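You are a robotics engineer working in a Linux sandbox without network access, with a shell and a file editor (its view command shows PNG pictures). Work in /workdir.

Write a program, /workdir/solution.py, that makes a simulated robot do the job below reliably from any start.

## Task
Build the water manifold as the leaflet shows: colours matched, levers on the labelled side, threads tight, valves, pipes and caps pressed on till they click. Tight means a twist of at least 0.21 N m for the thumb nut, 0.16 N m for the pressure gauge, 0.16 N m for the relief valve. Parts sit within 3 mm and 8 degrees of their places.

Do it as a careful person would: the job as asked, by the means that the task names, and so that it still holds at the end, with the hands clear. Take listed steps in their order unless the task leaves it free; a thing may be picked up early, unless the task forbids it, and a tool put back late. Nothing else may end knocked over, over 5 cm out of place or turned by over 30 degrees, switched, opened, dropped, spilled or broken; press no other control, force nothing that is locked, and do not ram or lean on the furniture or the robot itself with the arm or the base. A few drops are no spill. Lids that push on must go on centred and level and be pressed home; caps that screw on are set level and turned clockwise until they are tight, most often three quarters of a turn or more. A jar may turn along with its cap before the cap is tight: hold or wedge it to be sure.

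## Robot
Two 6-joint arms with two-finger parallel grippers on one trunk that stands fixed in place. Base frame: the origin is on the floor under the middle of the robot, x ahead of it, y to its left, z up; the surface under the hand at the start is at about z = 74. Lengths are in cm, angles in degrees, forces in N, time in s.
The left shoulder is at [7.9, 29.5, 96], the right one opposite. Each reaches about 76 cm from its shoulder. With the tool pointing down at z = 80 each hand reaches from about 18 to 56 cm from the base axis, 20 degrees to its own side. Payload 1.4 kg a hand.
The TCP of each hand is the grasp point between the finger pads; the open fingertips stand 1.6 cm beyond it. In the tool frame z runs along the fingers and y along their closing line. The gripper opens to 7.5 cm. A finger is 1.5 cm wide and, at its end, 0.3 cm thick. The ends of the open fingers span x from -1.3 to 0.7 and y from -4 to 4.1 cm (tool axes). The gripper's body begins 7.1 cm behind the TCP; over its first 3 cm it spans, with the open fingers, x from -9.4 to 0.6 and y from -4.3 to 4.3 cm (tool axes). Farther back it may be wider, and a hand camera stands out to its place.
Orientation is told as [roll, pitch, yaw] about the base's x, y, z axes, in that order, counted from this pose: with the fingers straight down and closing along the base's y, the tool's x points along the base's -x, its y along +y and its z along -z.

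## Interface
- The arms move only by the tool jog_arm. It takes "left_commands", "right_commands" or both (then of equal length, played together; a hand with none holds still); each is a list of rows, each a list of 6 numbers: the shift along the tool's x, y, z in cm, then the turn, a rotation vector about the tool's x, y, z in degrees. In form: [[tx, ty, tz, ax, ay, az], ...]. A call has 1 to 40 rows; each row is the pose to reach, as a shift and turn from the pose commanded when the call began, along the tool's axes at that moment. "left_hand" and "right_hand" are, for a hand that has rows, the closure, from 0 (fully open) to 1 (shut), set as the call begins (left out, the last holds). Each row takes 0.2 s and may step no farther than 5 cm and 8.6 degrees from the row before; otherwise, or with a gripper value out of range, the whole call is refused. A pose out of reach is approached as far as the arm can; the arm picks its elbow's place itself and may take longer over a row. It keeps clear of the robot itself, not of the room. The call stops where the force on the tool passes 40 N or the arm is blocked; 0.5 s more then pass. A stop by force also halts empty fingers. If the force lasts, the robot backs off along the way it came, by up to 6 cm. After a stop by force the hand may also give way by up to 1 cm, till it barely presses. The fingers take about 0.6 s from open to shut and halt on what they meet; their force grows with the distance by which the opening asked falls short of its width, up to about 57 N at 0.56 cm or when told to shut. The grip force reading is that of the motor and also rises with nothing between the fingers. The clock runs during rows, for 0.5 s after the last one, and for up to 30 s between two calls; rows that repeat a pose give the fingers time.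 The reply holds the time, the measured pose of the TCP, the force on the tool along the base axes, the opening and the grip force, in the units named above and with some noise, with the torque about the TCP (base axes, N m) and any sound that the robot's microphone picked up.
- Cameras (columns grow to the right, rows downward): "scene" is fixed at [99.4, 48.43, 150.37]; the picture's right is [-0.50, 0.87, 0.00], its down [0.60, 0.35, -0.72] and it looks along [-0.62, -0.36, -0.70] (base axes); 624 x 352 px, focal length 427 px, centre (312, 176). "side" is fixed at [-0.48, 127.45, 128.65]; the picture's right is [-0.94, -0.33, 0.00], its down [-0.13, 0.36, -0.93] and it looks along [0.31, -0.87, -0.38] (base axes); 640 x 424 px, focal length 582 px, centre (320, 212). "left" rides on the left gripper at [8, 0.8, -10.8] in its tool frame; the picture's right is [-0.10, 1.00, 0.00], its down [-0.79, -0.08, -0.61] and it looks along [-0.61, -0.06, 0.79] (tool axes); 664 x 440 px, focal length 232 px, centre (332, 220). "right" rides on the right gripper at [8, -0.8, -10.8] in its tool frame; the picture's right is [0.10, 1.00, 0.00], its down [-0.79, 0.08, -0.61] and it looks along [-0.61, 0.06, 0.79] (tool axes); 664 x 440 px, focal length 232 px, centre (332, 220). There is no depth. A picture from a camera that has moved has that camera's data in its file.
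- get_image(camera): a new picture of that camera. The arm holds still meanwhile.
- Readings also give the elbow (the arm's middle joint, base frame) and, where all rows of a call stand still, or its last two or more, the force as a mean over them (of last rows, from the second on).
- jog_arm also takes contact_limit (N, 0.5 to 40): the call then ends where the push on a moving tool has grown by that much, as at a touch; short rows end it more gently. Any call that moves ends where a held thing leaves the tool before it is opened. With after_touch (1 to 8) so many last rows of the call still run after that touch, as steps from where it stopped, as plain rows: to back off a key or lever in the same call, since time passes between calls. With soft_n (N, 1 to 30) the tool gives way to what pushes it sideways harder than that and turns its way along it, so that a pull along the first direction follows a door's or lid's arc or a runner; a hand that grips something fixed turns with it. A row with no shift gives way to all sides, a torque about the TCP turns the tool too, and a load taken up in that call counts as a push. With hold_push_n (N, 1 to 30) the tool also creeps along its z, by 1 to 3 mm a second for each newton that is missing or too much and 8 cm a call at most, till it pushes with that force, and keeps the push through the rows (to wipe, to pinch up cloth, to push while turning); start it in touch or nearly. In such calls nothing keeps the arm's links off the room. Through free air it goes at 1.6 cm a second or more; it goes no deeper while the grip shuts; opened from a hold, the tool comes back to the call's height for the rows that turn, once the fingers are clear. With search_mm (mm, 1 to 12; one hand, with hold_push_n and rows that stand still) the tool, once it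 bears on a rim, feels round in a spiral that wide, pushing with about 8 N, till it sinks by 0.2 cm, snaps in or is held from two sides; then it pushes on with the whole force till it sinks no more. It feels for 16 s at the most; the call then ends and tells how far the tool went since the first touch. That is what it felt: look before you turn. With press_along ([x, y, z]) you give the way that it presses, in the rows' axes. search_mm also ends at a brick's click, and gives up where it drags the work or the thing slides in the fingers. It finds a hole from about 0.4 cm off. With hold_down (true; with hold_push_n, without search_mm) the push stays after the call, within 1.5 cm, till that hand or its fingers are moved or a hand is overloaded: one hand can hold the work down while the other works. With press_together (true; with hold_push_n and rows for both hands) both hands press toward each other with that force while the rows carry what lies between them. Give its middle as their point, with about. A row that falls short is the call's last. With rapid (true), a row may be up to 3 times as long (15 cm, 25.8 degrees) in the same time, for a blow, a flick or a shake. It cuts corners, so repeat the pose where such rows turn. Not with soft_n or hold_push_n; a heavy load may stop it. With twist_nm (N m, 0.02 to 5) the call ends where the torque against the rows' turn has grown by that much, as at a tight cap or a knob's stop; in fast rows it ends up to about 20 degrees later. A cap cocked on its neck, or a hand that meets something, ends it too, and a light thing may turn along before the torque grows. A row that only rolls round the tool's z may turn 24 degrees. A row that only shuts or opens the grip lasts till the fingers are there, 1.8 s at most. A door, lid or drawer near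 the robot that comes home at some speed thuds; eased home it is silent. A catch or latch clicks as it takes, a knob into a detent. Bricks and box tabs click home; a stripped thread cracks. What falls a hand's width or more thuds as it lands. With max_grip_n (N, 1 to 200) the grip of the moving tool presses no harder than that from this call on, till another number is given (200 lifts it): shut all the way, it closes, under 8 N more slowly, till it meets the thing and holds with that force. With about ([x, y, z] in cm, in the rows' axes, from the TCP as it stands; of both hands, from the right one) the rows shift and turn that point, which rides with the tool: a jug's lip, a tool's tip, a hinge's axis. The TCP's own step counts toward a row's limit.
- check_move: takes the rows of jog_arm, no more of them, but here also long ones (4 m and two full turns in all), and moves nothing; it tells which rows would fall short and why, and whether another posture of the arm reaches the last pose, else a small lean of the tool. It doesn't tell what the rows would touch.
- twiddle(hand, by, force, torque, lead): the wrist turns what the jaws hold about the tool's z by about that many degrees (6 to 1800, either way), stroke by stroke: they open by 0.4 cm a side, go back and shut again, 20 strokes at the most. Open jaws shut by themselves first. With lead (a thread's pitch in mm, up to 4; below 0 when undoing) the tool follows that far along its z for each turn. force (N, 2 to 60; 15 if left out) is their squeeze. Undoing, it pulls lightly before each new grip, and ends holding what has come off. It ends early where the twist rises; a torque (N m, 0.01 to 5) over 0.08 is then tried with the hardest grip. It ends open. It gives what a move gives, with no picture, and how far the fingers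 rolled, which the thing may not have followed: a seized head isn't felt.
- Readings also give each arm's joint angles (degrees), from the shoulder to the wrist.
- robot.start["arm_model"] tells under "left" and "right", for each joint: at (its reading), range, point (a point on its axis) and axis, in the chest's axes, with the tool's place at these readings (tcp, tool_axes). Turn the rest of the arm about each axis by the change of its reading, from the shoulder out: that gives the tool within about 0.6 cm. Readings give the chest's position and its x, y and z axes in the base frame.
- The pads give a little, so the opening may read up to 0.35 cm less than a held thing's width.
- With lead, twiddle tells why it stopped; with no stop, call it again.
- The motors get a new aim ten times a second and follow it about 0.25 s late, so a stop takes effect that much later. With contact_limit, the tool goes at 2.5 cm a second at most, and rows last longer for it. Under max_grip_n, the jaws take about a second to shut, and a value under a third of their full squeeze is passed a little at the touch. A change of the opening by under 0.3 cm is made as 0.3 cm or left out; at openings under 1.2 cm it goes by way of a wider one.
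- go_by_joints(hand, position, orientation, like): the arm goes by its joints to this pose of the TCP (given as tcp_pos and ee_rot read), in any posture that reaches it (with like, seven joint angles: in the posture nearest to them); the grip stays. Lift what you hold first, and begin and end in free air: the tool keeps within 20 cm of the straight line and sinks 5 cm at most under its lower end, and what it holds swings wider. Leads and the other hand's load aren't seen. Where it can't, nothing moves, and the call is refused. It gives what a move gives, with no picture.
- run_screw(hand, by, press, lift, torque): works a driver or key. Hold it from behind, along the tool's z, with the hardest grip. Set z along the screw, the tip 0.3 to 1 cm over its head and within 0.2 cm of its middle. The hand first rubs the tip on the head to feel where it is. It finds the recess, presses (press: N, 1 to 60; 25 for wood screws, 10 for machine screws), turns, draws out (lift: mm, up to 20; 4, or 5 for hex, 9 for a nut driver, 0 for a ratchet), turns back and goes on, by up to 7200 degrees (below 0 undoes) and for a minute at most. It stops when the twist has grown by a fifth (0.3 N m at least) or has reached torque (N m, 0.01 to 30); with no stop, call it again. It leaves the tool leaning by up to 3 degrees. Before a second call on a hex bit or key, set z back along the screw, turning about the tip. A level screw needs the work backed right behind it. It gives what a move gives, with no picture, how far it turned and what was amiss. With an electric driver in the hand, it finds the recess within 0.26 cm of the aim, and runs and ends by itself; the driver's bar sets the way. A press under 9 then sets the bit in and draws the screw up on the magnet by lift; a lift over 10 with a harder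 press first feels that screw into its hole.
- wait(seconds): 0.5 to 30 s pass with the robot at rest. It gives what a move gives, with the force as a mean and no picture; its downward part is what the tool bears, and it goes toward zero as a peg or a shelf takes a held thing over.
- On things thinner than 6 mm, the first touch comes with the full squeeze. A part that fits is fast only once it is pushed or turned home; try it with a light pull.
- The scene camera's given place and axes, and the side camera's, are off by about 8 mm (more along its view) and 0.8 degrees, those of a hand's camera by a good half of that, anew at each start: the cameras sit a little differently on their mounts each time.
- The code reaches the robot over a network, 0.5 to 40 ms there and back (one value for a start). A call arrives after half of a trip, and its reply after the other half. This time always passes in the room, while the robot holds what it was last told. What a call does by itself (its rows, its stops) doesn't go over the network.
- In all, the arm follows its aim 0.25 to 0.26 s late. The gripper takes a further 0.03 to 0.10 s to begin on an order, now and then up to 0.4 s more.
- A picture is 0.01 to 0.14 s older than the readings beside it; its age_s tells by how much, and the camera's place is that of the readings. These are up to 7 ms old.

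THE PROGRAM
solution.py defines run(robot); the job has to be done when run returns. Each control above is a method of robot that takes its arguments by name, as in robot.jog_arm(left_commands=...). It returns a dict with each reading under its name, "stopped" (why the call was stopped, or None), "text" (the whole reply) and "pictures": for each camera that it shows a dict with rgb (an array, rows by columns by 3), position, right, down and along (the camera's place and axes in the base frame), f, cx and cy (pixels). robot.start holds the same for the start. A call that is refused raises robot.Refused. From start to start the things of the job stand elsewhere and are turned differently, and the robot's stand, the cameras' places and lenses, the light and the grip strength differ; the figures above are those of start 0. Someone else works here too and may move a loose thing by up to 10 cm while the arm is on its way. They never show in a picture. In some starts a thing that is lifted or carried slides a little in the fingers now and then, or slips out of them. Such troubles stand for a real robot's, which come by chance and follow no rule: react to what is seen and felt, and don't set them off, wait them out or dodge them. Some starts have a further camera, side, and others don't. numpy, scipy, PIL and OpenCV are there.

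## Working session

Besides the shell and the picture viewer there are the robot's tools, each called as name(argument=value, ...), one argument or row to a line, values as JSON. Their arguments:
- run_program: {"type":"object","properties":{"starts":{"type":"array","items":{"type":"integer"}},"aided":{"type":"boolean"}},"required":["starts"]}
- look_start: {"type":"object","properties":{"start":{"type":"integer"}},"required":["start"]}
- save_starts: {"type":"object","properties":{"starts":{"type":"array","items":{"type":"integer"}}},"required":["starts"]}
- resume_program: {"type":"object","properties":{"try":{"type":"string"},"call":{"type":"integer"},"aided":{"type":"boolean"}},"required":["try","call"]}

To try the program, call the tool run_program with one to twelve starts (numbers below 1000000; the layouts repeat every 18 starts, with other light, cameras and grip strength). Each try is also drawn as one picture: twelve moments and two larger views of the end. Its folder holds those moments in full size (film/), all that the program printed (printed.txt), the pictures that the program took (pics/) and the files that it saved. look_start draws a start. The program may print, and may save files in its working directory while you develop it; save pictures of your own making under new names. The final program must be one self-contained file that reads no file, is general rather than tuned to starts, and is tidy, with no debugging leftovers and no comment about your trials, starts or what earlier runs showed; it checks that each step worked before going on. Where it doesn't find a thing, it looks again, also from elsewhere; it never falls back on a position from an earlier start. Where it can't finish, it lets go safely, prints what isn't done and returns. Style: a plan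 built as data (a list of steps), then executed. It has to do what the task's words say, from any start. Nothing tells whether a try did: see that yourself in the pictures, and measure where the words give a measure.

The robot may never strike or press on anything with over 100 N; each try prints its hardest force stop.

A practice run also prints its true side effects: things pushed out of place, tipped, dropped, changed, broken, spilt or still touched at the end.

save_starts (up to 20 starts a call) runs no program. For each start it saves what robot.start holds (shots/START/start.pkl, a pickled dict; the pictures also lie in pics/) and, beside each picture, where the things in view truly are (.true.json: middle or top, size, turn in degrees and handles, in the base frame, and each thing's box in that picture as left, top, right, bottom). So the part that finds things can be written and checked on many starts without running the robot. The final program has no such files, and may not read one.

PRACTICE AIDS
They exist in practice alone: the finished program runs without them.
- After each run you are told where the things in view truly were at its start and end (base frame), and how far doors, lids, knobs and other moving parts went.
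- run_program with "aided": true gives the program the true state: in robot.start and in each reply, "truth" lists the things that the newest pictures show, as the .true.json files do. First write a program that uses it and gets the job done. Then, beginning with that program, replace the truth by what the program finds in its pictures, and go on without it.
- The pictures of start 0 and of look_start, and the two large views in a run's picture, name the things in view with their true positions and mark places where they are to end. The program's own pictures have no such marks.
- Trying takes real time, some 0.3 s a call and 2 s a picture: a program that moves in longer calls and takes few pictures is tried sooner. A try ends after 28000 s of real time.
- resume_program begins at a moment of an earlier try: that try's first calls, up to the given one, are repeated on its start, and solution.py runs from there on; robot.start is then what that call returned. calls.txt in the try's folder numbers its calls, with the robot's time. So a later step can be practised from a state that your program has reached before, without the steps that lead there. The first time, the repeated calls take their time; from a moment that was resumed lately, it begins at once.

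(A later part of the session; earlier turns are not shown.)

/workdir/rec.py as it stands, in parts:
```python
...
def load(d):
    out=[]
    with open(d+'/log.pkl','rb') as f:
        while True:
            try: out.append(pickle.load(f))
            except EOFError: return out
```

```bash
cd /workdir && cat src/80_skills.py src/85_joints.py
```

```text
# ---------------------------------------------------------------- picking up and putting down

PINCH = np.array([PAD_MIDDLE, 0, FINGERTIP - 0.7])


class Gone(Trouble):
    """A part is not where it was thought to be."""


def standoff(arm, tool, width, least):
    """The lowest pose above this one, and at least so far above it, that is well clear of everything."""
    obstacles = arm.scene.obstacles(arm.held)
    poses = shifted(tool, Z * (least + np.arange(-2.1, 9, 0.7)[:, None]))
    joints = arm.solve(poses)
    gaps = [arm.gap_at(each, obstacles, width) if arm.chain.margin(each) > 2 * DEG else -9 for each in joints]
    return poses[np.argmax(np.minimum(gaps, CLEAR) - 0.5 * (poses[:, 2, 3] < tool[2, 3] + least - 0.1)
                           * (tool[2, 3] + least + 3 - poses[:, 2, 3]))]


def opening_for(arm, span, tool, part):
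    """An opening that leaves about as much room beside a part as beside its neighbours."""
    margins, obstacles = np.array([0.25, 0.4, 0.6, 0.9, 1.3]), arm.scene.obstacles(part)
    widths = np.minimum(span + 2 * margins, OPEN)
    gaps = [room(arm, tool, width, obstacles, 4.0) for width in widths]
    return widths[np.argmax(np.minimum(gaps, margins) + 0.1 * margins)]


def headroom(part, tool):
    """How far the tool must rise from a grasp for its fingertips to be over the part."""
    return apply(part.frame, part.kind.skin)[:, 2].max() + 0.6 - apply(tool, Z * FINGERTIP)[2]


def take_hold(arm, part, grasp):
    """Looks at a part closely, reaches down to it and shuts the fingers on it."""
    scene, name = arm.scene, part.kind.name
    above = headroom(part, part.frame @ grasp.frame)
    arm.travel(standoff(arm, part.frame @ grasp.frame, OPEN, above + 2.0), OPEN)
    shots = [arm.look()]
    seen = track(shots, scene, part)
    debug(shots[-1], [part.body], part.centre, 'hover')
    if seen is False:
        raise Gone(f"the {name} is not where it was")
    if not part.mounted and second_thought(shots[-1], scene, part):
        raise Trouble(f"the {name} looks different from near")
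    for other in scene.parts:
        if other is not part and not other.mounted and size(other.centre - part.centre) < 12:
            track(shots, scene, other, 1.0)
    width = opening_for(arm, grasp.span, part.frame @ grasp.frame, part)
    arm.check(arm.line(shifted(part.frame @ grasp.frame, above * Z), width=width))
    arm.settle(shifted(part.frame @ grasp.frame, above * Z), 0.12, 0.3)
    shots.append(arm.look())
    if not (track(shots, scene, part, 0.5) or seen and track(shots[1:], scene, part) is not False):
        raise Gone(f"the {name} is not where it was")
    tool = part.frame @ grasp.frame
    arm.check(arm.shift(tool[:3, 3] - arm.tool[:3, 3], 0.7))
    arm.settle(tool, 0.08, 0.08, 8)
    log('  down', tw(arm.tool, tool), 'open', round(width, 2), force(arm))
    if size(twist_between(arm.tool, tool)[3:]) > 0.4:
        raise Trouble(f"the fingers do not get down to the {name}")
    arm.play([arm.command] * 3, 0.0)
    log('  shut', arm.width, grasp.width, tw(arm.tool, tool))
    if not -0.5 < arm.width - grasp.width < 0.35:
        raise Trouble(f"the fingers did not shut on the {name} as they should")
    slip = twist_between(pose(PINCH), inverse(arm.tool) @ tool @ pose(PINCH)) * [0, 1, 0, 1, 0, 1]
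    arm.held, arm.held_width = part, arm.width
    arm.hold = nudged(pose(PINCH), slip) @ pose(-PINCH) @ inverse(grasp.frame)


def sight_held(arm, shot):
    """Corrects the pose of the held part in the hand, in case it has slid."""
    view, kind = copy.copy(shot), arm.held.kind
    view.camera = arm.lens

    def fit_from(hold, slide):
        spread = np.diag([0.8 * DEG, 10 * slide * DEG, 0.8 * DEG, slide, 0.04, slide]) ** 2
        spread[:3, :3] += np.outer(hold[:3, 2], hold[:3, 2]) * ((6 if kind in VALVES.values() else 1) * DEG) ** 2
        return refine([view], kind.solids, hold, carried(spread, PINCH, hold[:3, 3]), (), (6, 4, 2.5, 1.5))

    shifts = lattice(0.2, 7)[:, [0, 2, 1]]
    holds = swing(about(Y, np.arange(-40, 41, 5) * DEG), PINCH) @ arm.hold
    scores = np.array([likeness(view, kind, hold, view.open, shifts)[0] for hold in holds])
    scores -= 0.1 * dot(shifts, shifts) + 0.1 * abs(np.linspace(-1, 1, len(holds)))[:, None]
    best, shift = np.unravel_index(scores.argmax(), scores.shape)
    fit, other = fit_from(arm.hold, 0.1), fit_from(shifted(holds[best], shifts[shift]), 0.25)
    log('  held', fit.hits, round(fit.share, 2), tw(arm.hold, fit.frame), '| other', other.hits, tw(arm.hold, other.frame), arm.width)
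    if other.hits > 1.15 * fit.hits + 3:
        fit = other
    debug(view, [(kind.solids, fit.frame)], apply(fit.frame, kind.middle), 'held') if fit is other or fit.share < .5 else 0
    if fit.total > 15 and fit.share < 0.25:
        raise Trouble(f"the {kind.name} does not sit in the fingers as it should")
    arm.hold = fit.frame


def lift(arm):
    """Raises the held part straight up, clear of what it stood on."""
    arm.check(arm.shift(2.5 * Z, 0.6))
    arm.check(arm.line(standoff(arm, arm.tool, arm.width, 2.1), 1.0))
    sight_held(arm, arm.look())


class Descent:
    """Lets a held part down to its seat under a light push, told by how far the command leads the soft arm."""

    def __init__(self, arm, seat, rise):
        self.arm, self.seat, self.rise, self.free = arm, seat, rise, arm.lead + 0.5
        self.sag = np.nan_to_num(arm.chain.backward(arm.command) - arm.joints)

    @property
    def height(self):
        return self.arm.load[2, 3] - self.seat[2, 3]

    @property
    def push(self):
        return self.arm.lead - self.free

    def approach(self):
        """Goes down till the part touches or enters its mate."""
        for _ in range(10):
            before = self.height
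            self.step(np.zeros(3), -0.3)
            if self.height > self.rise + 0.1 and self.height < before - 0.1:
                self.free = self.arm.lead
                self.sag = np.nan_to_num(self.arm.chain.backward(self.arm.command) - self.arm.joints)
            if self.push > 0.5 or self.height < self.rise - 0.1:
                break

    def step(self, offset, up, hop=0.0):
        arm = self.arm
        miss = twist_between(arm.load, shifted(self.seat, offset))
        aim = shifted(arm.command, [*np.clip(0.8 * miss[3:5], -0.25, 0.25), up])
        arm.check(arm.play([shifted(aim, hop * Z), aim] if hop else [aim]))
        log('    step', offset[:2], tw(self.seat, arm.load), 'push', round(self.push, 2), force(arm), truth(arm))

    def feel_in(self, entry, push=0.7):
        """Sets the part down at place after place along a spiral till it sinks in. Gives whether it did."""
        angles = np.sqrt(4 * math.pi * np.r_[0, 0, 0, np.arange(50)])
        for angle in angles:
            if self.height < self.rise - entry:
                return True
            offset = 0.085 * angle / (2 * math.pi) * np.array([math.cos(angle), math.sin(angle), 0])
            self.step(offset, max(self.push - push, -0.4), 0.6 * (angle > 0))
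        return False

    def sink(self, push):
        """Lets the part down as far as it goes, without pressing it sideways."""
        for _ in range(16):
            arm, before = self.arm, self.height
            aside = (arm.told - arm.command)[:2, 3]
            arm.check(arm.shift([*0.4 * aside, self.push - min(max(before, 0) + 0.6, push)], 0.5))
            log('    sink', tw(self.seat, arm.load), 'push', round(self.push, 2), force(arm), truth(arm))
            if before - self.height < 0.06:
                break


def let_go(arm):
    """Takes the push off, opens the fingers and lifts them clear."""
    part, width = arm.held, arm.width
    arm.play([arm.told] * 2)
    part.frame, arm.held = arm.load, None
    span = max(width, 0 if part.kind is BAR else 2 * abs(apply(arm.hold, part.kind.skin)[:, 1]).max())
    arm.play([arm.command] * 2, opening_for(arm, span, arm.tool, part))
    arm.check(arm.shift(Z * (headroom(part, arm.tool) + 1.0), 0.8))


def set_down(arm, place):
    """Puts the held part down on the table."""
    part = arm.held
    arm.travel(standoff(arm, place @ inverse(arm.hold), arm.width, 2.1))
    sight_held(arm, arm.look())
    arm.check(arm.line(shifted(place, 0.9 * Z) @ inverse(arm.hold)))
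    arm.settle(shifted(place, 0.9 * Z) @ inverse(arm.hold), 0.2, 0.25, 8)
    descent = Descent(arm, place, 0.0)
    descent.approach()
    descent.sink(0.5)
    let_go(arm)
    part.frame = shifted(place, (part.frame - place)[:3, 3] * [1, 1, 0])


# ---------------------------------------------------------------- the mounting plate and what is on it

def sight_mount(arm, shot, skip=None):
    """Fits the plate, with all that is mounted on it, to a picture."""
    scene = arm.scene
    solids = PLATE + STUDS + [Solid(apply(inverse(scene.plate) @ part.frame, solid.corners), solid.colour)
                              for part in scene.parts if part.mounted and part not in (skip, arm.held)
                              for solid in part.kind.solids]
    spread = carried(9 * arm.calibration.uncertainty(shot.told[0], shot.camera), shot.origin, scene.plate[:3, 3])
    others = [(arm.held.kind.solids, shot.camera @ inverse(arm.lens) @ arm.hold)] if arm.held else []
    others += [skip.body] if skip else []
    return refine([shot], solids, scene.plate, spread + spreads(0.1, 0.1, 0.1, 0.1), others, (8, 5, 3, 2, 1.5), 4.0)


def find_plate(arm):
    """Looks for the plate afresh, as it may have been moved."""
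    scene = arm.scene
    for along in ((0.4, 0, -1), (0.3, -0.5, -1), (0.3, 0.5, -1)):
        shot = arm.look_at(scene.plate[:3, 3], 30, unit(np.array(along)))
        for guess in (scene.plate, search_plate(shot)):
            if guess is not None:
                others = [(part.kind.solids, guess @ inverse(scene.plate) @ part.frame)
                          for part in scene.parts if part.mounted]
                fit = refine([shot], PLATE, guess, spreads(0.3, 3, 0.7, 0.15), others, (8, 5, 3, 2, 1.5), 4.0)
                log('  plate', fit.hits, round(fit.share, 2), tw(scene.plate, fit.frame))
                if fit.hits > 30 and fit.share > 0.55:
                    scene.move_plate(pose([*fit.frame[:2, 3], TABLE], about(Z, heading(fit.frame))))
                    return
    raise Trouble("the mounting plate is not to be seen")


def present(arm, place, rise):
    """Brings the held part right over its mate. The place is told in the plate's axes. Gives the seat's pose."""
    scene = arm.scene
    for fresh in (False, True):
        if fresh:
            find_plate(arm)
        arm.travel(standoff(arm, shifted(scene.plate @ place, Z * rise) @ inverse(arm.hold), arm.width, 2.1))
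        for close in (False, True):
            shot = arm.look()
            sight_held(arm, shot)
            fit = sight_mount(arm, shot)
            seat = fit.frame @ place
            log('  mount', fit.hits, fit.total, tw(scene.plate @ place, seat))
            debug(shot, [(PLATE + STUDS, fit.frame), (arm.held.kind.solids, arm.load)] + [(p.kind.solids, fit.frame @ inverse(arm.scene.plate) @ p.frame) for p in arm.scene.parts if p.mounted], shifted(seat, Z * rise)[:3, 3], 'mount') if close else 0
            if not fresh and (fit.share < 0.4 < fit.total / 100 or size((seat - scene.plate @ place)[:2, 3]) > 0.6):
                break
            tool = shifted(seat, Z * (rise + 0.9)) @ inverse(arm.hold)
            if not close:
                arm.check(arm.line(tool, 1.0))
            arm.settle(tool, 0.06 if close else 0.15, 0.25)
        else:
            return seat


def inspect(arm, part, place):
    """Measures a part that was just let go on its mate. Gives its twist from its place, or None if it is not there."""
    scene, kind = arm.scene, part.kind
    for again in (False, True):
        shot = arm.look_at(part.centre, 16, unit(np.array([0.7, 0, -1]))) if again else arm.look()
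        mount = sight_mount(arm, shot, part)
        shot.camera = scene.plate @ inverse(mount.frame) @ shot.camera
        seat = scene.plate @ place
        spread = spreads(0.3, 0.3, 0.1, 0.3) if kind is BAR else spreads(2, 6 if kind.keyed else 0.01, 0.06, 0.3)
        fits = [refine([shot], kind.solids, shifted(seat, up * Z), spread, scene.bodies(part), (4, 2.5, 1.5))
                for up in (0, 0.5, 1.0)]
        fit = max(fits, key=lambda each: each.hits - 3 * (each is not fits[0]))
        log('  inspect', [each.hits for each in fits], fit.total, tw(seat, fit.frame), 'mount', mount.hits, mount.total, truth(arm, kind))
        debug(shot, [(kind.solids, fit.frame)], part.centre, 'inspect')
        if fit.hits > 12 and fit.share > 0.4:
            part.frame = fit.frame
            return twist_between(seat, fit.frame)
    return None


def read_labels(arm, bar):
    """The colours of the labels under the bar's ports."""
    patch = np.c_[tuple(combinations([-1.3], np.linspace(-1, 1, 7), [1.5, 1.7, 1.9]))]
    odds = np.zeros((len(PORTS), len(LABELLED)))
    for aside in (0, 0.4, -0.4):
        shot = arm.look_at(bar.centre, 19, unit(bar.frame[:3, :3] @ [1, aside, -0.9]))
        shot.camera = arm.scene.plate @ inverse(sight_mount(arm, shot).frame) @ shot.camera
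        for k, port in enumerate(PORTS):
            points = apply(bar.frame, patch + Y * port)
            odds[k] += [np.mean(shot.odds_at(colour, shot.project(points)) * shot.shows(points))
                        for colour in LABELLED.values()]
        ports, colours = linear_sum_assignment(-odds)
        log('  labels', odds.round(1).tolist())
        if np.sort(odds[ports, colours])[1] > 0.5:
            return [list(LABELLED)[colour] for colour in colours]
    raise Trouble("the labels on the bar cannot be read")


# ---------------------------------------------------------------- making parts fast

@dataclass
class Loose:
    """A part that slides down over a stud and lies there.

    Its foot meets its mate at the rise above its seat, and it has found its way once it is lower by the entry.
    """
    rise: float
    entry: float
    spins = 0

    def fasten(self, arm, descent):
        descent.sink(1.1)
        return True


@dataclass
class Threaded(Loose):
    """A part that is screwed down, stroke by stroke, till it takes a twist in N m. The pitch is in cm."""
    pitch: float
    turns: float
    twist: float
    spins = 4

    def fasten(self, arm, descent):
        descent.sink(0.8)
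        screw = Screw(arm, self.pitch, descent.height)
        stops, frictions = 0, [0.1]
        while screw.turned < 2 * math.pi * (self.turns + 3):
            stopped = screw.stroke(self.twist + 0.09)
            stops = stops + 1 if stopped else 0
            if not stopped:
                frictions.append(abs(arm.moment[2]))
            elif screw.tighten(self.twist + 0.12 + min(np.median(frictions), 0.2)) or stops > 2:
                return True
            screw.regrip()
        return False


class Screw:
    """Turns the held part clockwise about its own upright axis, however the hand leans."""

    def __init__(self, arm, pitch, height):
        self.arm, self.pitch, self.height = arm, pitch, max(height, 0.0)
        self.home, self.axis = arm.tool, arm.load[:3, 3]
        self.turned, self.angle, self.trim = 0.0, 0.0, np.zeros(3)
        obstacles, angles = arm.scene.obstacles(arm.held), np.arange(15, 121, 15) * DEG
        joints = arm.solve(shifted(swing(about(Z, -angles), self.axis) @ self.home, -self.height * Z))
        choices = []
        for margin in (0.8, 0.6, 0.4, 0.25):
            free = [arm.chain.margin(each) > 2 * DEG
                    and obstacles.gap(arm.balls_at(each + 0, arm.width + 2 * margin) + [0, 0, 0.2, 0], 0.3) > 0.15
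                    for each in joints]
            span = angles[max([*free, False].index(False) - 1, 1)]
            choices.append((span * math.sqrt(margin), span, arm.width + 2 * margin))
        _, self.span, self.opening = max(choices)
        log('  screw span', round(self.span / DEG), 'opening', round(self.opening, 2), 'height', round(self.height, 2))

    def tool(self, angle):
        sunk = min(self.pitch * self.turned / (2 * math.pi), self.height)
        return shifted(swing(about(Z, -angle), self.axis) @ self.home, -sunk * Z)

    def turn_to(self, angle, step, pause=0, width=None, **options):
        arm = self.arm
        angles = np.linspace(self.angle, angle, int(abs(angle - self.angle) / step) + 2)[1:]
        joints = arm.solve(shifted(self.tool(angles), self.trim))
        if not np.isfinite(joints).all():
            raise Trouble(f"the {arm.side} arm cannot turn the {arm.held.kind.name}")
        reply = arm.play([arm.command] * pause + list(arm.chain.forward(joints)[0]), width, **options)
        self.angle = -twist_between(self.home, arm.tool)[2] if reply["stopped"] else angle
        if arm.emptied:
            raise Trouble(f"the fingers lost the {arm.held.kind.name}")
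        return reply

    def stroke(self, twist):
        """Shuts the fingers and turns. Gives whether a twist has stopped that."""
        reply = self.turn_to(self.span, 5 * DEG, 2, 0.0, twist_nm=twist)
        self.turned += max(self.angle, 10 * DEG)
        log('    stroke', round(self.turned / DEG), tw(self.tool(self.angle), self.arm.tool), self.arm.moment, self.arm.width, force(self.arm), reply["stopped"], truth(self.arm))
        return bool(reply["stopped"])

    def tighten(self, moment):
        """Turns on in small steps. Gives whether the wrist has come to bear this moment."""
        for angle in np.arange(self.angle, min(self.span + 3 * DEG, self.angle + 30 * DEG), 1.5 * DEG)[1:]:
            before = abs(self.arm.moment[2])
            self.turn_to(angle, 5 * DEG)
            log('    tighten', round(angle / DEG, 1), tw(self.tool(self.angle), self.arm.tool), self.arm.moment, round(moment, 2))
            if (before + 2 * abs(self.arm.moment[2])) / 3 > moment:
                return True
        return False

    def regrip(self):
        """Opens the fingers and turns them back to where the stroke began."""
        arm = self.arm
        self.turn_to(0.0, 7.5 * DEG, 2, self.opening)
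        arm.settle(self.tool(0.0), 0.2, 0.15, 3)
        nominal = arm.chain.forward(arm.reach(self.tool(0.0)))[0]
        self.trim = np.clip(0.5 * self.trim + 0.5 * (arm.command - nominal)[:3, 3], -1, 1)


@dataclass
class Snapped(Loose):
    """A part that is pressed on till it clicks."""

    def fasten(self, arm, descent):
        descent.sink(0.8)
        press = Press(arm, descent)
        for push in np.arange(4, 39, 2.0):
            reply = press.bear(push)
            clicked = any(sound in reply["text"] for sound in ("snap", "click"))
            if clicked or reply["stopped"]:
                break
        if not reply["stopped"]:
            for push in (push + 2, 0.6 * push, 0.25 * push, 0):
                press.bear(push)
        return clicked


class Press:
    """Pushes the held part straight down. The soft joints are each set ahead by what their share of the push needs."""

    def __init__(self, arm, descent):
        self.arm, self.trim, self.bend = arm, np.zeros(6), np.zeros(6)
        self.sag = descent.sag
        self.upright = pose(arm.load[:3, 3], descent.seat[:3, :3])
        self.seat = descent.seat

    @property
    def actual(self):
        """The part's pose, allowing for the bend that the motors do not tell."""
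        return self.arm.tool_at(self.arm.joints - self.bend) @ self.arm.hold

    def bear(self, push):
        arm, actual = self.arm, self.actual
        self.upright[2, 3] = actual[2, 3]
        self.trim += np.clip(0.5 * twist_between(actual, self.upright), -TRIM_STEP, TRIM_STEP)
        torques = arm.torques(-push * Z, actual[:3, 3])
        self.bend = arm.calibration.give * torques
        joints = arm.reach(nudged(self.upright, self.trim) @ inverse(arm.hold))
        joints = joints + self.sag + self.bend + torques / Chain.STIFFNESS
        reply = arm.play(arm.path(arm.chain.forward(joints)[0], 2.0))
        log('    press', round(push), tw(self.seat, self.actual), 'trim', self.trim[:3] / DEG, self.trim[3:5], force(arm), arm.moment, reply["stopped"], heard(reply), truth(arm))
        if arm.emptied:
            raise Trouble(f"the fingers lost the {arm.held.kind.name}")
        return reply


TRIM_STEP = np.r_[np.full(3, 1.5 * DEG), np.full(3, 0.15)]
```

```bash
cd /workdir && cat src/90_job.py; ls runs | tail -12; free -m; nproc; df -h /workdir | tail -1
```

```text
# ---------------------------------------------------------------- the job

@dataclass(eq=False)
class Fitting:
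    """One part of the leaflet: what goes on what, how far along it and how high over its foot, and how it holds.

    Where the kind is given by colour, the label at the port decides.
    """
    name: str
    kind: object
    base: str
    along: float
    height: float
    joint: Loose
    port: int = None


ENDS = [("inlet", 1), ("far", -1)]
SLEEVE_ON_STUD, BAR_ON_STUDS = Loose(rise=4.7, entry=0.6), Loose(rise=2.5, entry=0.6)
NUT_THREAD = Threaded(rise=2.08, entry=0.6, pitch=0.125, turns=6, twist=0.21)
STUB_THREAD = Threaded(rise=1.2, entry=0.3, pitch=0.2, turns=3, twist=0.16)
VALVE_FIT, PIPE_FIT, CAP_FIT = Snapped(rise=1.5, entry=0.35), Snapped(rise=1.55, entry=0.5), Snapped(rise=1.35, entry=0.35)

# The leaflet's steps in their order. The fittings within one step may be done in any order.
PLAN = [
    [Fitting(f"spacer at the {end} end", SPACER, "plate", k * STUD_SPAN, PLATE_TOP, SLEEVE_ON_STUD) for end, k in ENDS],
    [Fitting("bar", BAR, "plate", 0, PLATE_TOP + SPACER.height, BAR_ON_STUDS)],
    [Fitting(f"thumb nut at the {end} end", NUT, "plate", k * STUD_SPAN, PLATE_TOP + SPACER.height + TAB, NUT_THREAD)
     for end, k in ENDS],
    [Fitting("pressure gauge", GAUGE, "bar", STUB_SPAN, BAR_TOP, STUB_THREAD)],
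    [Fitting("relief valve", RELIEF, "bar", -STUB_SPAN, BAR_TOP, STUB_THREAD)],
    [Fitting(f"valve {k + 1}", VALVES, "bar", along, BAR_TOP, VALVE_FIT, k) for k, along in enumerate(PORTS)],
    [Fitting(f"pipe {k + 1}", PIPES, f"valve {k + 1}", 0, 3.45, PIPE_FIT, k) for k in range(len(PORTS))],
    [Fitting(f"cap {k + 1}", CAP, f"pipe {k + 1}", 0, 5.55, CAP_FIT) for k in range(len(PORTS))],
]
TRIES = 6


class Job:
    """Carries the plan out, and keeps track of what is where."""

    def __init__(self, robot):
        self.scene = Scene()
        self.arms = [Arm(robot, side, self.scene) for side in ("left", "right")]
        self.random = np.random.default_rng(0)
        self.labels, self.tumbled, self.lost_at = None, False, None
        self.parts, self.done, self.shunned = {}, set(), {}

    def use(self, arm):
        """Makes room for one arm."""
        for other in self.arms:
            if other is not arm:
                park(other)
        return arm

    def nearer_arm(self, point):
        return min(self.arms, key=lambda arm: size(apply(arm.calibration.foot, arm.chain.points[0]) - point))

    def prepare(self):
        """Calibrates both arms and finds the parts."""
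        for arm in self.arms:
            calibrate(self.use(arm), self.scene)
        place_trunk(self.arms, self.scene)
        for _ in range(2):
            if self.scene.missing():
                self.survey(table_places(self.scene))

    def survey(self, places):
        """Looks over some places of the table: drops the parts that have gone from there and finds the missing ones."""
        scene, shots = self.scene, []
        scene.surveyed = False
        for arm in self.arms:
            own = places[arm.sign * (places[:, 1] - scene.plate[1, 3]) > -3]
            if len(own) > 0.15 * len(places):
                own = scan(self.use(arm), scene, own, self.random)
                if arm.sign not in scene.trays and (tray := search_tray(own, scene, arm.sign)) is not None:
                    scene.trays[arm.sign] = tray
                shots += own
        if shots and not scene.leaflet_seen and (foot := search_leaflet(shots, scene)) is not None:
            scene.leaflet, scene.leaflet_seen = leaflet_at(foot, 1.2), True
        for part in scene.parts:
            views = [] if part.mounted else best_shots(shots, part.centre, 2)
            if views and size(views[0].origin - part.centre) < 36:
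                if all(track([view], scene, part, 1.0) is False for view in views):
                    log('  stale', part.kind.name, part.centre)
                    scene.forget(part)
        if shots and scene.missing():
            scene.parts += find_parts(shots, scene, scene.missing(), places, self.tumbled)
        scene.surveyed = True
        log_survey(self, shots)

    def loose_part(self, kind, goal):
        """The loose part of a kind that is nearest to its goal. Looks for one if none is known."""
        scene, places = self.scene, table_places(self.scene)
        for radius in (13, np.inf, np.inf, None):
            parts = [part for part in scene.parts if part.kind is kind and not part.mounted]
            if self.lost_at is None and parts:
                return min(parts, key=lambda part: size(part.centre - goal[:3, 3]) + 100 * (part.frame[2, 2] < -0.5))
            if radius is None:
                raise Trouble(f"no {kind.name} is to be seen")
            if self.lost_at is not None:
                places, self.lost_at = places[np.linalg.norm((places - self.lost_at)[:, :2], axis=1) < radius], None
            self.survey(places)
            self.tumbled |= kind in scene.missing()
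            places = table_places(scene)

    def kind_for(self, fitting):
        if fitting.port is None:
            return fitting.kind
        if self.labels is None:
            bar = self.parts["bar"]
            self.labels = read_labels(self.use(self.nearer_arm(bar.centre)), bar)
        return fitting.kind[self.labels[fitting.port]]

    def place_for(self, fitting):
        """Where a fitting's part is to sit, upright, in the plate's axes."""
        base = np.eye(4) if fitting.base == "plate" else inverse(self.scene.plate) @ self.parts[fitting.base].frame
        mouth = apply(base, (0, fitting.along, fitting.height + fitting.joint.rise))
        return pose(mouth - Z * fitting.joint.rise, about(Z, heading(base)))

    def fit(self, fitting):
        """Fetches a fitting's part, puts it on its mate, makes it fast and checks it."""
        scene, joint, place = self.scene, fitting.joint, self.place_for(fitting)
        part = self.parts.get(fitting.name) or self.loose_part(self.kind_for(fitting), scene.plate @ place)
        shunned = self.shunned.setdefault(fitting.name, [])
        for _ in range(6):
            carry = plan_carry(self.arms, scene, part, scene.plate @ place, joint.rise + 1.5, joint.spins, shunned)
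            log_carry(fitting, part, carry)
            shunned.append(carry)
            arm = self.use(carry.arm)
            part.frame = pose(part.frame[:3, 3], carry.end[:3, :3]) if part.mounted else carry.start
            try:
                take_hold(arm, part, carry.grasp)
            except Gone:
                self.lose(part, part.centre)
                raise
            if part.mounted:
                break
            lift(arm)
            if carry.final:
                break
            set_down(arm, carry.end)
            shunned.pop()
        else:
            raise Trouble(f"the {part.kind.name} does not get nearer to its place")
        place = inverse(scene.plate) @ carry.end
        if part.mounted:
            descent = Descent(arm, pose([*arm.load[:2, 3], carry.end[2, 3]], carry.end[:3, :3]), joint.rise)
        else:
            descent = self.enter(arm, place, joint)
            part.mounted, self.parts[fitting.name] = True, part
        fast = joint.fasten(arm, descent)
        let_go(arm)
        miss = inspect(arm, part, place)
        if miss is None:
            self.lose(part, part.centre)
            raise Trouble(f"the {part.kind.name} is not on its place")
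        if not fast or size(miss[3:]) > 0.3 or size(miss[:2]) > 7 * DEG:
            raise Trouble(f"the {part.kind.name} is not home yet")
        self.done.add(fitting.name)

    def enter(self, arm, place, joint):
        """Brings the held part to its mate and feels it in."""
        for _ in range(3):
            descent = Descent(arm, present(arm, place, joint.rise), joint.rise)
            descent.approach()
            if descent.feel_in(joint.entry):
                return descent
            arm.check(arm.shift(3 * Z, 1.0))
        raise Trouble(f"the {arm.held.kind.name} does not find its way in")

    def lose(self, part, near):
        """Notes that a part has to be looked for."""
        self.scene.forget(part)
        self.parts = {name: other for name, other in self.parts.items() if other is not part}
        self.lost_at = near

    def recover(self):
        """Brings the hands back to being empty and clear, whatever has gone wrong."""
        for arm in self.arms:
            if arm.held and arm.held.mounted:
                let_go(arm)
            elif arm.emptied:
                self.lose(arm.held, arm.tool[:3, 3])
                arm.held, self.tumbled = None, True
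            elif arm.held:
                arm.shift(3 * Z, 1.0)
                set_down(arm, plan_stop(self.arms, self.scene, arm))
            if arm.gap_at(arm.joints, self.scene.obstacles(), OPEN) < CLEAR or arm.width < 1:
                arm.play([arm.told] * 2, min(arm.width + 1, OPEN))
                arm.shift(5 * Z, 1.0)

    def do(self, step):
        """Does the fittings of one step; one that fails is tried again after the others."""
        for fitting in step * TRIES:
            if fitting.name not in self.done:
                try:
                    log_step(self, fitting)
                    self.fit(fitting)
                except Trouble as trouble:
                    print(f"{fitting.name}: {trouble}")
                    log_trouble(fitting, trouble)
                    self.tidy_up()
        if any(fitting.name not in self.done for fitting in step):
            raise Trouble("a step failed again and again")

    def tidy_up(self):
        for _ in range(3):
            try:
                return self.recover()
            except Trouble as trouble:
                print(f"while clearing the hands: {trouble}")
                log_trouble(None, trouble)

    def finish(self):
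        self.tidy_up()
        for arm in self.arms:
            try:
                park(arm)
            except Trouble as trouble:
                print(trouble)


def run(robot):
    job = Job(robot)
    try:
        job.prepare()
        for step in PLAN:
            job.do(step)
    except Trouble as trouble:
        print(f"Giving up: {trouble}")
    job.finish()
    left = [fitting.name for step in PLAN for fitting in step if fitting.name not in job.done]
    print(f"Not done: {', '.join(left)}" if left else "The manifold is built.")
025_start38
025_start39
025_start40
025_start41
026_sol.py
026_start36
026_start37
026_start39
027_start13
027_start14
027_start15
027_start4
               total        used        free      shared  buff/cache   available
Mem:            3984         341        3562          13         306        3643
Swap:              0           0           0
2
/dev/vda        252G  3.5G   78G   5% /
```

```bash
cd /workdir && grep -E "checkpoint|carry|TROUBLE|screw" runs/026_start36/dbg.txt | cut -c1-150; head -5 runs/026_start36/calls.txt; wc -l runs/026_start36/calls.txt; cat rec.py
```

```text
[120] checkpoint prepared real 199 cpu 19
[120] checkpoint == spacer at the inlet end real 199 cpu 19 sim 175.5
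[120]  carry spacer sleeve [37.07 54.05 75.1 ] 1.0 l w2.17 -5>-5
[160] checkpoint == spacer at the far end real 275 cpu 20 sim 228.2
[160]  carry spacer sleeve [31.66 53.88 75.13] 1.0 l w2.17 -30>-30
[205] checkpoint == bar real 361 cpu 21 sim 276.4
[205]  carry manifold bar [30.07  3.88 76.16] 1.0 l w5.97 -5>-5
[247] checkpoint == thumb nut at the inlet end real 424 cpu 23 sim 315.0
[247]  carry thumb nut [27.64 38.17 75.16] 1.0 l w2.72 -15>-15
[279]   screw span 60 opening 4.28 height 0.78
[364] checkpoint == thumb nut at the far end real 1132 cpu 26 sim 607.9
[364]  carry thumb nut [29.34 47.32 75.07] 1.0 l w2.72 0>0 stop[30.  5.]u
[401]  carry thumb nut [30.18  4.51 74.8 ] 1.0 r w2.72 -15>-15
[445]   screw span 60 opening 4.28 height 0.77
[504] TROUBLE thumb nut at the far end the thumb nut is not home yet
[504] checkpoint == thumb nut at the far end real 1697 cpu 31 sim 849.5
[504]  carry thumb nut [46.34 -9.58 78.72] 1.0 r w2.72 -15>-15
[522] TROUBLE thumb nut at the far end the fingers did not shut on the thumb nut as they should
[522] checkpoint == thumb nut at the far end real 1729 cpu 32 sim 869.2
[522]  carry thumb nut [46.54 -9.48 78.62] 1.0 r w2.72 5>5
[541]   screw span 75 opening 3.04 height 0.33
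[629] checkpoint == pressure gauge real 2236 cpu 34 sim 1029.2
[629]  carry pressure gauge [ 31.15 -21.96  77.07] 1.0 l w4.55 -30>-30
[666]   screw span 120 opening 6.06 height 0.48
[708] checkpoint == relief valve real 2563 cpu 36 sim 1199.2
[708]  carry relief valve [ 37.36 -33.87  75.87] 0.11 r w2.75 9>-75
[793]   screw span 90 opening 4.26 height 0.81
[849] checkpoint == valve 1 real 2974 cpu 39 sim 1424.6
[853]  carry blue lever valve [53.84 41.61 75.26] 0.0 l w5.0 -20>-20 stop[37. -6.]
[889]  carry blue lever valve [35.32 -4.09 75.17] 0.0 r w3.49 35>-55
[932] TROUBLE valve 1 the blue lever valve is not home yet
[932] checkpoint == valve 2 real 3147 cpu 42 sim 1526.9
[932]  carry red lever valve [40.59 44.27 75.71] -0.0 l w5.0 0>0 stop[33. -9.]
[963]  carry red lever valve [32.23 -7.44 75.17] 0.0 r w3.49 35>-55
[1009] TROUBLE valve 2 the right arm was stopped: stopped in row 1 (right hand): the arm was blocked (hand on something outside); the commanded pose i
[1026] checkpoint == valve 3 real 3358 cpu 45 sim 1637.8
[1026]  carry white lever valve [46.64 29.7  77.05] 1.0 l w2.34 -20>-20
[1082] checkpoint == valve 4 real 3489 cpu 47 sim 1695.4
[1082]  carry green lever valve [42.18 39.87 75.73] -0.0 l w3.49 -5>-5 stop[33. -9.]
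[1115]  carry green lever valve [32.32 -7.19 75.17] 0.0 r w3.49 35>-55 stop[35.  5.]u
[1149]  carry green lever valve [35.89  5.91 76.5 ] 1.0 r w2.34 -15>-15
[1228] checkpoint == valve 1 real 3747 cpu 53 sim 1850.7
[1228]  carry blue lever valve [45.43 12.18 82.92] 1.0 l w3.42 -10>-10
[1267] checkpoint == valve 2 real 3823 cpu 53 sim 1890.5
[1267]  carry red lever valve [35.08 14.71 76.68] 1.0 l w2.34 -15>-15
[1332] checkpoint == pipe 1 real 3946 cpu 55 sim 1948.0
[1332]  carry blue pipe [ 50.1  -23.92  77.82] 1.0 r w1.55 -45>-45
[1346] TROUBLE pipe 1 the fingers did not shut on the blue pipe as they should
[1348] checkpoint == pipe 2 real 3969 cpu 55 sim 1968.2
[1348]  carry red pipe [ 47.96 -45.99  74.88] 0.03 r w1.8 -33>55
[1408] TROUBLE pipe 2 the red pipe is not home yet
[1408] checkpoint == pipe 3 real 4069 cpu 57 sim 2026.2
[1408]  carry white pipe [ 49.74 -18.24  77.95] 1.0 r w1.8 -20>-20
[1467] checkpoint == pipe 4 real 4167 cpu 59 sim 2078.2
[1467]  carry green pipe [ 50.35 -29.42  77.81] 1.0 r w1.8 -20>-20
[1522] checkpoint == pipe 1 real 4275 cpu 60 sim 2128.7
[1522]  carry blue pipe [ 50.1  -23.84  77.84] 1.0 r w1.55 -45>-45
[1580] TROUBLE pipe 1 the blue pipe is not home yet
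[1582] checkpoint == pipe 2 real 4384 cpu 61 sim 2186.8
[1582]  carry red pipe [45.68  7.64 86.95] 1.0 l w1.8 -20>-20
[1619] checkpoint == pipe 1 real 4476 cpu 62 sim 2225.5
[1619]  carry blue pipe [45.46 12.18 86.98] 1.0 l w1.8 -15>-15
[1650] checkpoint == cap 1 real 4541 cpu 63 sim 2250.9
[1650]  carry test cap [ 42.26 -18.69  75.56] 1.0 r w2.66 -35>-35
[1706] checkpoint == cap 2 real 4635 cpu 64 sim 2305.5
[1706]  carry test cap [ 42.66 -24.32  75.52] 1.0 r w2.66 -30>-30
[1769] checkpoint == cap 3 real 4773 cpu 66 sim 2363.5
[1769]  carry test cap [ 42.98 -29.82  75.46] 1.0 r w2.66 -25>-25
[1826] checkpoint == cap 4 real 4898 cpu 67 sim 2418.2
[1826]  carry test cap [ 31.23 -38.37  75.34] 1.0 r w2.66 -15>-15
[1882] checkpoint end real 5018 cpu 69 done 19
1 1.6 s wait
2 1.6 s get_image
3 3.1 s wait
4 3.1 s get_image
5 6.4 s jog_arm
1882 runs/026_start36/calls.txt
"""Recording wrapper used while developing."""
import pickle, numpy as np
class Rec:
    def __init__(s, robot):
        s.r=robot; s.Refused=robot.Refused; s.start=robot.start; s.f=open('log.pkl','wb'); s.n=0
        s.dump('start',{},robot.start)
    def dump(s,name,kw,r):
        r=dict(r)
        r['pictures']={c:{k:v for k,v in p.items() if k!='rgb'} for c,p in r.get('pictures',{}).items()}
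        pickle.dump((s.n,name,kw,r),s.f); s.f.flush()
    def __getattr__(s,name):
        fn=getattr(s.r,name)
        def call(**kw):
            s.n+=1
            try: r=fn(**kw)
            except s.Refused as e:
                pickle.dump((s.n,name,kw,{'refused':str(e),'pictures':{}}),s.f); raise
            s.dump(name,kw,r); return r
        return call
def load(d):
    out=[]
    with open(d+'/log.pkl','rb') as f:
        while True:
            try: out.append(pickle.load(f))
            except EOFError: return out
```

```bash
cd /workdir && awk -F'[][]' '$2>=279 && $2<=364' runs/026_start36/dbg.txt | cut -c1-170 | sed -n '1,8p;30,48p'; echo; awk -F'[][]' '$2>=440 && $2<=504' runs/026_start36/dbg.txt | cut -c1-170; sed -n '280,292p' runs/026_start36/calls.txt
```

```text
[279]     sink [ 0.31  0.15 -0.08 -0.03  0.05  0.78] push 0.79 F[ 1. -0.  5.] T(0.0 15.2 4.2 t0 y76)
[279]   screw span 60 opening 4.28 height 0.78
[280]     stroke 60 [ 0.27 -0.11 -0.04 -0.04 -0.    0.05] [-0.1  -0.31  0.07] 2.68 F[-6.  2. -1.] None T(0.0 15.2 4.2 t0 y17)
[284]     stroke 120 [ 0.16  0.15  0.22 -0.03  0.08  0.  ] [ 0.03 -0.1   0.1 ] 2.57 F[-6.  1. -0.] None T(0.0 15.2 4.2 t0 y-46)
[286]     stroke 180 [ 0.67 -0.17  0.27  0.04  0.17 -0.05] [-0.05 -0.31  0.06] 2.52 F[-4.  1. -1.] None T(0.0 15.2 4.2 t0 y-99)
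[288]     stroke 240 [ 0.28 -0.3   0.51 -0.   -0.02  0.06] [0.17 0.15 0.09] 2.66 F[ 2. -2.  0.] None T(0.0 15.2 4.2 t0 y-158)
[290]     stroke 300 [ 0.49 -0.09  0.27  0.01  0.04 -0.08] [-0.06 -0.08  0.07] 2.66 F[-3.  0.  0.] None T(0.0 15.2 4.1 t0 y142)
[292]     stroke 360 [ 0.36 -0.13  0.38  0.    0.01 -0.05] [ 0.09 -0.08  0.06] 2.5 F[ 3. -1.  0.] None T(0.0 15.2 4.1 t0 y83)
[337]     stroke 1680 [ 0.46 -0.4   0.41 -0.    0.14 -0.01] [0.04 0.15 0.07] 2.65 F[ 2. -0. -1.] None T(0.0 15.2 3.7 t0 y-154)
[339]     stroke 1740 [ 0.1  -0.24  0.43 -0.02  0.03  0.05] [0.21 0.27 0.09] 2.68 F[-2.  0. -0.] None T(0.0 15.2 3.6 t0 y147)
[341]     stroke 1800 [ 0.61 -0.55  0.57 -0.01  0.15  0.08] [0.26 0.32 0.06] 2.52 F[-2. -0.  0.] None T(0.0 15.2 3.6 t0 y85)
[343]     stroke 1860 [ 0.32 -0.23  0.38 -0.07  0.05 -0.  ] [0.05 0.2  0.07] 2.63 F[-4.  1. -1.] None T(0.0 15.2 3.6 t0 y27)
[345]     stroke 1920 [ 0.16  0.14  0.12 -0.05  0.03  0.04] [-0.18 -0.37  0.11] 2.68 F[-5.  2. -0.] None T(0.0 15.2 3.6 t0 y-32)
[347]     stroke 1980 [ 0.23 -0.19  0.46 -0.03  0.07  0.09] [0.14 0.29 0.08] 2.52 F[ 4. -2. -0.] None T(0.0 15.2 3.6 t0 y-95)
[349]     stroke 2040 [ 0.24 -0.41  0.33 -0.03  0.12  0.07] [0.06 0.26 0.09] 2.65 F[-2.  1.  0.] None T(0.0 15.2 3.5 t0 y-153)
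[351]     stroke 2100 [ 0.42 -0.48  0.44  0.01  0.12  0.08] [0.27 0.34 0.11] 2.68 F[-2.  0.  1.] None T(0.0 15.2 3.5 t0 y147)
[353]     stroke 2160 [ 0.42 -0.47  0.67 -0.02  0.13  0.07] [0.31 0.14 0.14] 2.5 F[-3.  1.  1.] None T(0.0 15.2 3.5 t0 y85)
[355]    !! left stopped in row 10 (left hand): the torque grew by the amount asked; the commanded pose is now the measured one  [ 2.4 -0.7  0.2]
[355]     stroke 2190 [ 0.18 -0.1  -0.    0.02  0.22  0.06] [ 0.05  0.04 -0.19] 2.5 F[ 2. -1.  0.] stopped in row 10 (left hand): the torque grew by the amount asked; the
[356]     tighten 31.7 [ 0.27 -0.    1.4  -0.03  0.22  0.03] [-0.16 -0.36  0.01] 0.4
[357]     tighten 33.2 [ 0.26  0.08  2.58 -0.04  0.21  0.03] [-0.06 -0.19  0.28] 0.4
[358]     tighten 34.7 [ 0.35  0.16  3.46 -0.04  0.21  0.04] [-0.01 -0.02  0.37] 0.4
[359]     tighten 36.2 [ 0.24  0.1   3.42 -0.06  0.19  0.04] [0.12 0.2  0.44] 0.4
[364]   inspect [49, 18, 3] 72 [-0.75 -1.46  0.   -0.09  0.    0.13] mount 201 328 T(0.0 15.2 3.5 t0 y65)
[364] checkpoint == thumb nut at the far end real 1132 cpu 26 sim 607.9
[364]  carry thumb nut [29.34 47.32 75.07] 1.0 l w2.72 0>0 stop[30.  5.]u

[440]     step [-0.09  0.08] [ 0.62 -1.37 -0.27  0.05  0.05  2.04] push 0.67 F[-3. -2.  3.] T(0.1 -15.0 5.5 t1 y-155)
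[441]     step [-0.13  0.01] [ 0.78 -1.61 -0.29 -0.    0.05  2.08] push 0.74 F[4. 0. 4.] T(0.1 -15.1 5.5 t1 y-155)
[442]     step [-0.11 -0.08] [ 0.71 -1.67 -0.12 -0.19 -0.09  1.64] push 0.26 F[4. 1. 0.] T(-0.1 -15.2 5.0 t1 y-155)
[443]     step [-0.05 -0.13] [ 0.61 -1.51 -0.06 -0.18 -0.09  1.13] push 0.15 F[1. 0. 1.] T(-0.1 -15.2 4.5 t1 y-155)
[444]     sink [ 0.47 -1.49 -0.14 -0.14 -0.12  0.81] push 0.47 F[-1. -1.  1.] T(0.0 -15.2 4.2 t0 y-155)
[445]     sink [ 0.47 -1.48 -0.08 -0.11 -0.11  0.77] push 0.76 F[-2. -0.  4.] T(0.0 -15.2 4.2 t0 y-155)
[445]   screw span 60 opening 4.28 height 0.77
[446]     stroke 60 [ 0.82 -0.3   0.35  0.15  0.05  0.12] [-0.03  0.17  0.07] 2.68 F[ 5.  1. -0.] None T(0.0 -15.2 4.2 t0 y145)
[450]     stroke 120 [ 0.38 -0.07  0.45  0.17 -0.07  0.02] [0.07 0.05 0.09] 2.54 F[-4. -2.  0.] None T(0.0 -15.2 4.2 t0 y85)
[452]     stroke 180 [ 0.33 -0.16  0.33  0.19  0.03  0.11] [0.04 0.08 0.06] 2.65 F[1. 1. 0.] None T(0.0 -15.2 4.2 t0 y26)
[455]     stroke 240 [ 0.51 -0.25  0.33  0.18 -0.03  0.04] [0.09 0.   0.08] 2.68 F[-8. -2.  0.] None T(0.0 -15.2 4.2 t0 y-34)
[457]     stroke 300 [ 0.41 -0.42  0.17  0.19  0.03  0.13] [0.06 0.16 0.08] 2.52 F[-4. -3.  1.] None T(0.0 -15.2 4.1 t0 y-96)
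[460]     stroke 360 [ 0.51 -0.25  0.53  0.17  0.    0.03] [0.04 0.11 0.07] 2.66 F[-0. -1. -1.] None T(0.0 -15.2 4.1 t0 y-155)
[462]     stroke 420 [ 0.37 -0.29  0.3   0.2   0.01  0.04] [0.12 0.06 0.04] 2.68 F[-0. -1.  0.] None T(0.1 -15.2 4.1 t0 y144)
[464]     stroke 480 [ 0.47 -0.33  0.5   0.21 -0.04  0.07] [-0.08  0.13  0.09] 2.52 F[3. 1. 1.] None T(0.1 -15.2 4.1 t0 y84)
[467]     stroke 540 [ 0.02 -0.12  0.11  0.14 -0.16  0.01] [0.05 0.45 0.07] 2.54 F[6. 2. 1.] None T(0.1 -15.2 4.1 t0 y36)
[469]     stroke 600 [ 0.42 -0.2   0.33  0.18 -0.12 -0.02] [0.04 0.22 0.06] 2.65 F[ 5.  2. -0.] None T(0.0 -15.2 4.0 t0 y-18)
[471]     stroke 660 [ 0.37 -0.51  0.15  0.22 -0.02  0.05] [0.02 0.12 0.08] 2.68 F[ 3. -0.  1.] None T(0.0 -15.2 4.0 t0 y-78)
[475]     stroke 720 [ 0.24 -0.33  0.38  0.28  0.05  0.16] [0.   0.11 0.08] 2.54 F[ 5.  2. -0.] None T(0.0 -15.2 4.0 t0 y-140)
[479]     stroke 780 [ 0.29 -0.46  0.15  0.2  -0.1   0.05] [0.01 0.23 0.06] 2.54 F[4. 0. 0.] None T(0.1 -15.2 4.0 t0 y171)
[483]     stroke 840 [ 0.28 -0.68 -0.1   0.27 -0.01 -0.  ] [-0.04  0.12  0.09] 2.68 F[ 2. -1.  0.] None T(0.1 -15.2 4.0 t0 y111)
[487]     stroke 900 [ 0.46 -0.98  0.14  0.25  0.06  0.08] [0.23 0.21 0.12] 2.65 F[-4. -3.  0.] None T(0.1 -15.2 3.9 t0 y50)
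[492]     stroke 960 [ 0.01 -0.98 -0.    0.25  0.07  0.04] [0.24 0.55 0.01] 2.52 F[ 8.  1. -0.] None T(0.1 -15.2 3.9 t0 y-8)
[496]    !! right stopped in row 15 (right hand): the torque grew by the amount asked; the commanded pose is now the measured one  [-0.6 -1.   0.9]
[496]     stroke 1018 [ 1.03 -1.34 -0.    0.4   0.19  0.09] [-0.05 -0.02 -0.03] 2.68 F[-1. -1.  1.] stopped in row 15 (right hand): the torque grew by the amount asked; t
[497]     tighten 59.0 [ 0.76 -1.37  0.88  0.36  0.19  0.08] [0.52 0.23 0.27] 0.41
[498]     tighten 60.5 [ 0.88 -1.28  1.47  0.36  0.22  0.08] [0.48 0.28 0.31] 0.41
[499]     tighten 62.0 [ 0.86 -1.23  1.71  0.36  0.21  0.08] [0.59 0.32 0.47] 0.41
[504]   inspect [52, 60, 55] 68 [ 0.27 -0.15  0.    0.01  0.01  0.5 ] mount 95 173 T(0.1 -15.2 3.9 t0 y-77)
[504] TROUBLE thumb nut at the far end the thumb nut is not home yet
[504] checkpoint == thumb nut at the far end real 1697 cpu 31 sim 849.5
[504]  carry thumb nut [46.34 -9.58 78.72] 1.0 r w2.72 -15>-15
280 352.7 s jog_arm
281 355.6 s jog_arm
282 356.3 s jog_arm
283 357.0 s jog_arm
284 360.8 s jog_arm
285 363.7 s jog_arm
286 367.4 s jog_arm
287 370.8 s jog_arm
288 374.5 s jog_arm
289 377.5 s jog_arm
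290 381.2 s jog_arm
291 384.2 s jog_arm
292 387.9 s jog_arm
```

```bash
cd /workdir && ls -la --time-style=full-iso runs/025_start*/log.pkl runs/025_start*/dbg.txt | cut -c24-; head -3 runs/025_start3[6-9]/dbg.txt | cut -c1-100; grep -h "prepared" runs/025_start*/dbg.txt runs/026_start*/dbg.txt
```

```text
t    106 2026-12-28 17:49:22.257853200 +0000 runs/025_start36/dbg.txt
t 128432 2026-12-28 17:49:22.247656192 +0000 runs/025_start36/log.pkl
t   1361 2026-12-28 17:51:42.859308311 +0000 runs/025_start37/dbg.txt
t 455812 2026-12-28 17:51:42.855475733 +0000 runs/025_start37/log.pkl
t   2667 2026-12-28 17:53:46.350194073 +0000 runs/025_start38/dbg.txt
t 680548 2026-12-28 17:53:46.345529130 +0000 runs/025_start38/log.pkl
t   1358 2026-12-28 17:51:38.251308117 +0000 runs/025_start39/dbg.txt
t 453488 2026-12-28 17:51:38.235308116 +0000 runs/025_start39/log.pkl
t   1367 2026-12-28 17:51:46.756262703 +0000 runs/025_start40/dbg.txt
t 454922 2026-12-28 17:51:46.751308475 +0000 runs/025_start40/log.pkl
t   1366 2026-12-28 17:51:50.807308646 +0000 runs/025_start41/dbg.txt
t 458219 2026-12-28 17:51:50.803308646 +0000 runs/025_start41/log.pkl
==> runs/025_start36/dbg.txt <==
[32] GIVING UP the left camera does not show its fingers clearly
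[33] checkpoint end real 49 cpu 4 done 0

==> runs/025_start37/dbg.txt <==
[120]   found manifold bar [21.17 -3.98 76.34] 1.0 0.62 0.7
[120]   found blue lever valve [36.06 27.63 76.98] 1.0 0.88 0.89
[120]   found pressure gauge [ 22.96 -26.49  76.88] 1.0 0.66 0.6

==> runs/025_start38/dbg.txt <==
[120]   found manifold bar [29.66  6.06 76.26] 1.0 0.67 0.83
[120]   found pressure gauge [ 34.18 -19.79  77.24] 1.0 0.68 0.85
[120]   found red pipe [ 38.7  -35.01  75.41] 0.03 0.9 0.78

==> runs/025_start39/dbg.txt <==
[120]   found manifold bar [20.09 -5.1  76.21] 1.0 0.4 0.71
[120]   found pressure gauge [ 19.   -35.49  76.95] 1.0 0.75 0.72
[120]   found red pipe [ 21.66 -54.29  74.98] 0.03 0.87 0.89
[120] checkpoint prepared real 206 cpu 22
[180] checkpoint prepared real 303 cpu 34
[120] checkpoint prepared real 200 cpu 21
[120] checkpoint prepared real 208 cpu 24
[120] checkpoint prepared real 214 cpu 22
[120] checkpoint prepared real 199 cpu 19
[120] checkpoint prepared real 204 cpu 18
[120] checkpoint prepared real 189 cpu 18
```

```bash
cd /workdir && cat > tmp/q1.py <<'E'
import rec,numpy as np
np.set_printoptions(precision=2,suppress=True,linewidth=190)
L=rec.load('runs/026_start36')
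last=None
for n,name,kw,r in L:
    T=r.get('truth') or []
    p=[t for t in T if 'plate' in t['name']]
    if p:
        v=(tuple(p[0]['centre']),p[0]['yaw'])
        if v!=last: print(n,v)
        last=v
print([t for t in L[446][3]['truth'] if 'nut' in t['name']])
E
./py tmp/q1.py | head -70
```

```text
0 ((45.5, 4.0, 76.7), -90.0)
469 ((45.6, 4.0, 76.7), -90.0)
571 ((45.6, 4.0, 76.8), -90.0)
572 ((45.6, 4.0, 76.7), -90.0)
576 ((45.6, 4.0, 76.8), -90.0)
577 ((45.6, 4.0, 76.7), -90.0)
585 ((45.6, 4.0, 76.8), -90.0)
590 ((45.6, 4.0, 76.7), -90.0)
594 ((45.6, 4.0, 76.8), -90.0)
595 ((45.6, 4.0, 76.7), -90.0)
596 ((45.6, 4.0, 76.8), -90.0)
598 ((45.6, 4.0, 76.7), -90.0)
606 ((45.6, 4.0, 76.8), -90.0)
607 ((45.6, 4.0, 76.7), -90.0)
667 ((45.6, 4.0, 76.8), -90.0)
668 ((45.6, 4.0, 76.7), -90.0)
692 ((45.6, 4.0, 76.8), -90.0)
693 ((45.6, 4.0, 76.7), -90.0)
695 ((45.6, 4.0, 76.8), -90.0)
696 ((45.6, 4.0, 76.7), -90.0)
799 ((45.6, 4.0, 76.8), -90.0)
800 ((45.6, 4.0, 76.7), -90.0)
837 ((45.5, 4.0, 76.7), -90.0)
1005 ((45.6, 4.0, 76.7), -89.0)
1006 ((45.6, 4.0, 76.8), -89.0)
1007 ((45.7, 3.9, 76.8), -89.0)
1009 ((45.7, 3.9, 76.7), -89.0)
[{'name': 'thumb nut', 'centre': [45.5, -11.2, 79.0], 'size': [2.8, 2.8, 1.6], 'yaw': 145.0, 'tilt': 0, 'foot_top_z': [78.2, 79.8]}, {'name': 'thumb nut', 'centre': [45.5, 19.2, 78.3], 'size': [2.8, 2.8, 1.6], 'yaw': 65.0, 'tilt': 0, 'foot_top_z': [77.5, 79.1]}]
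```

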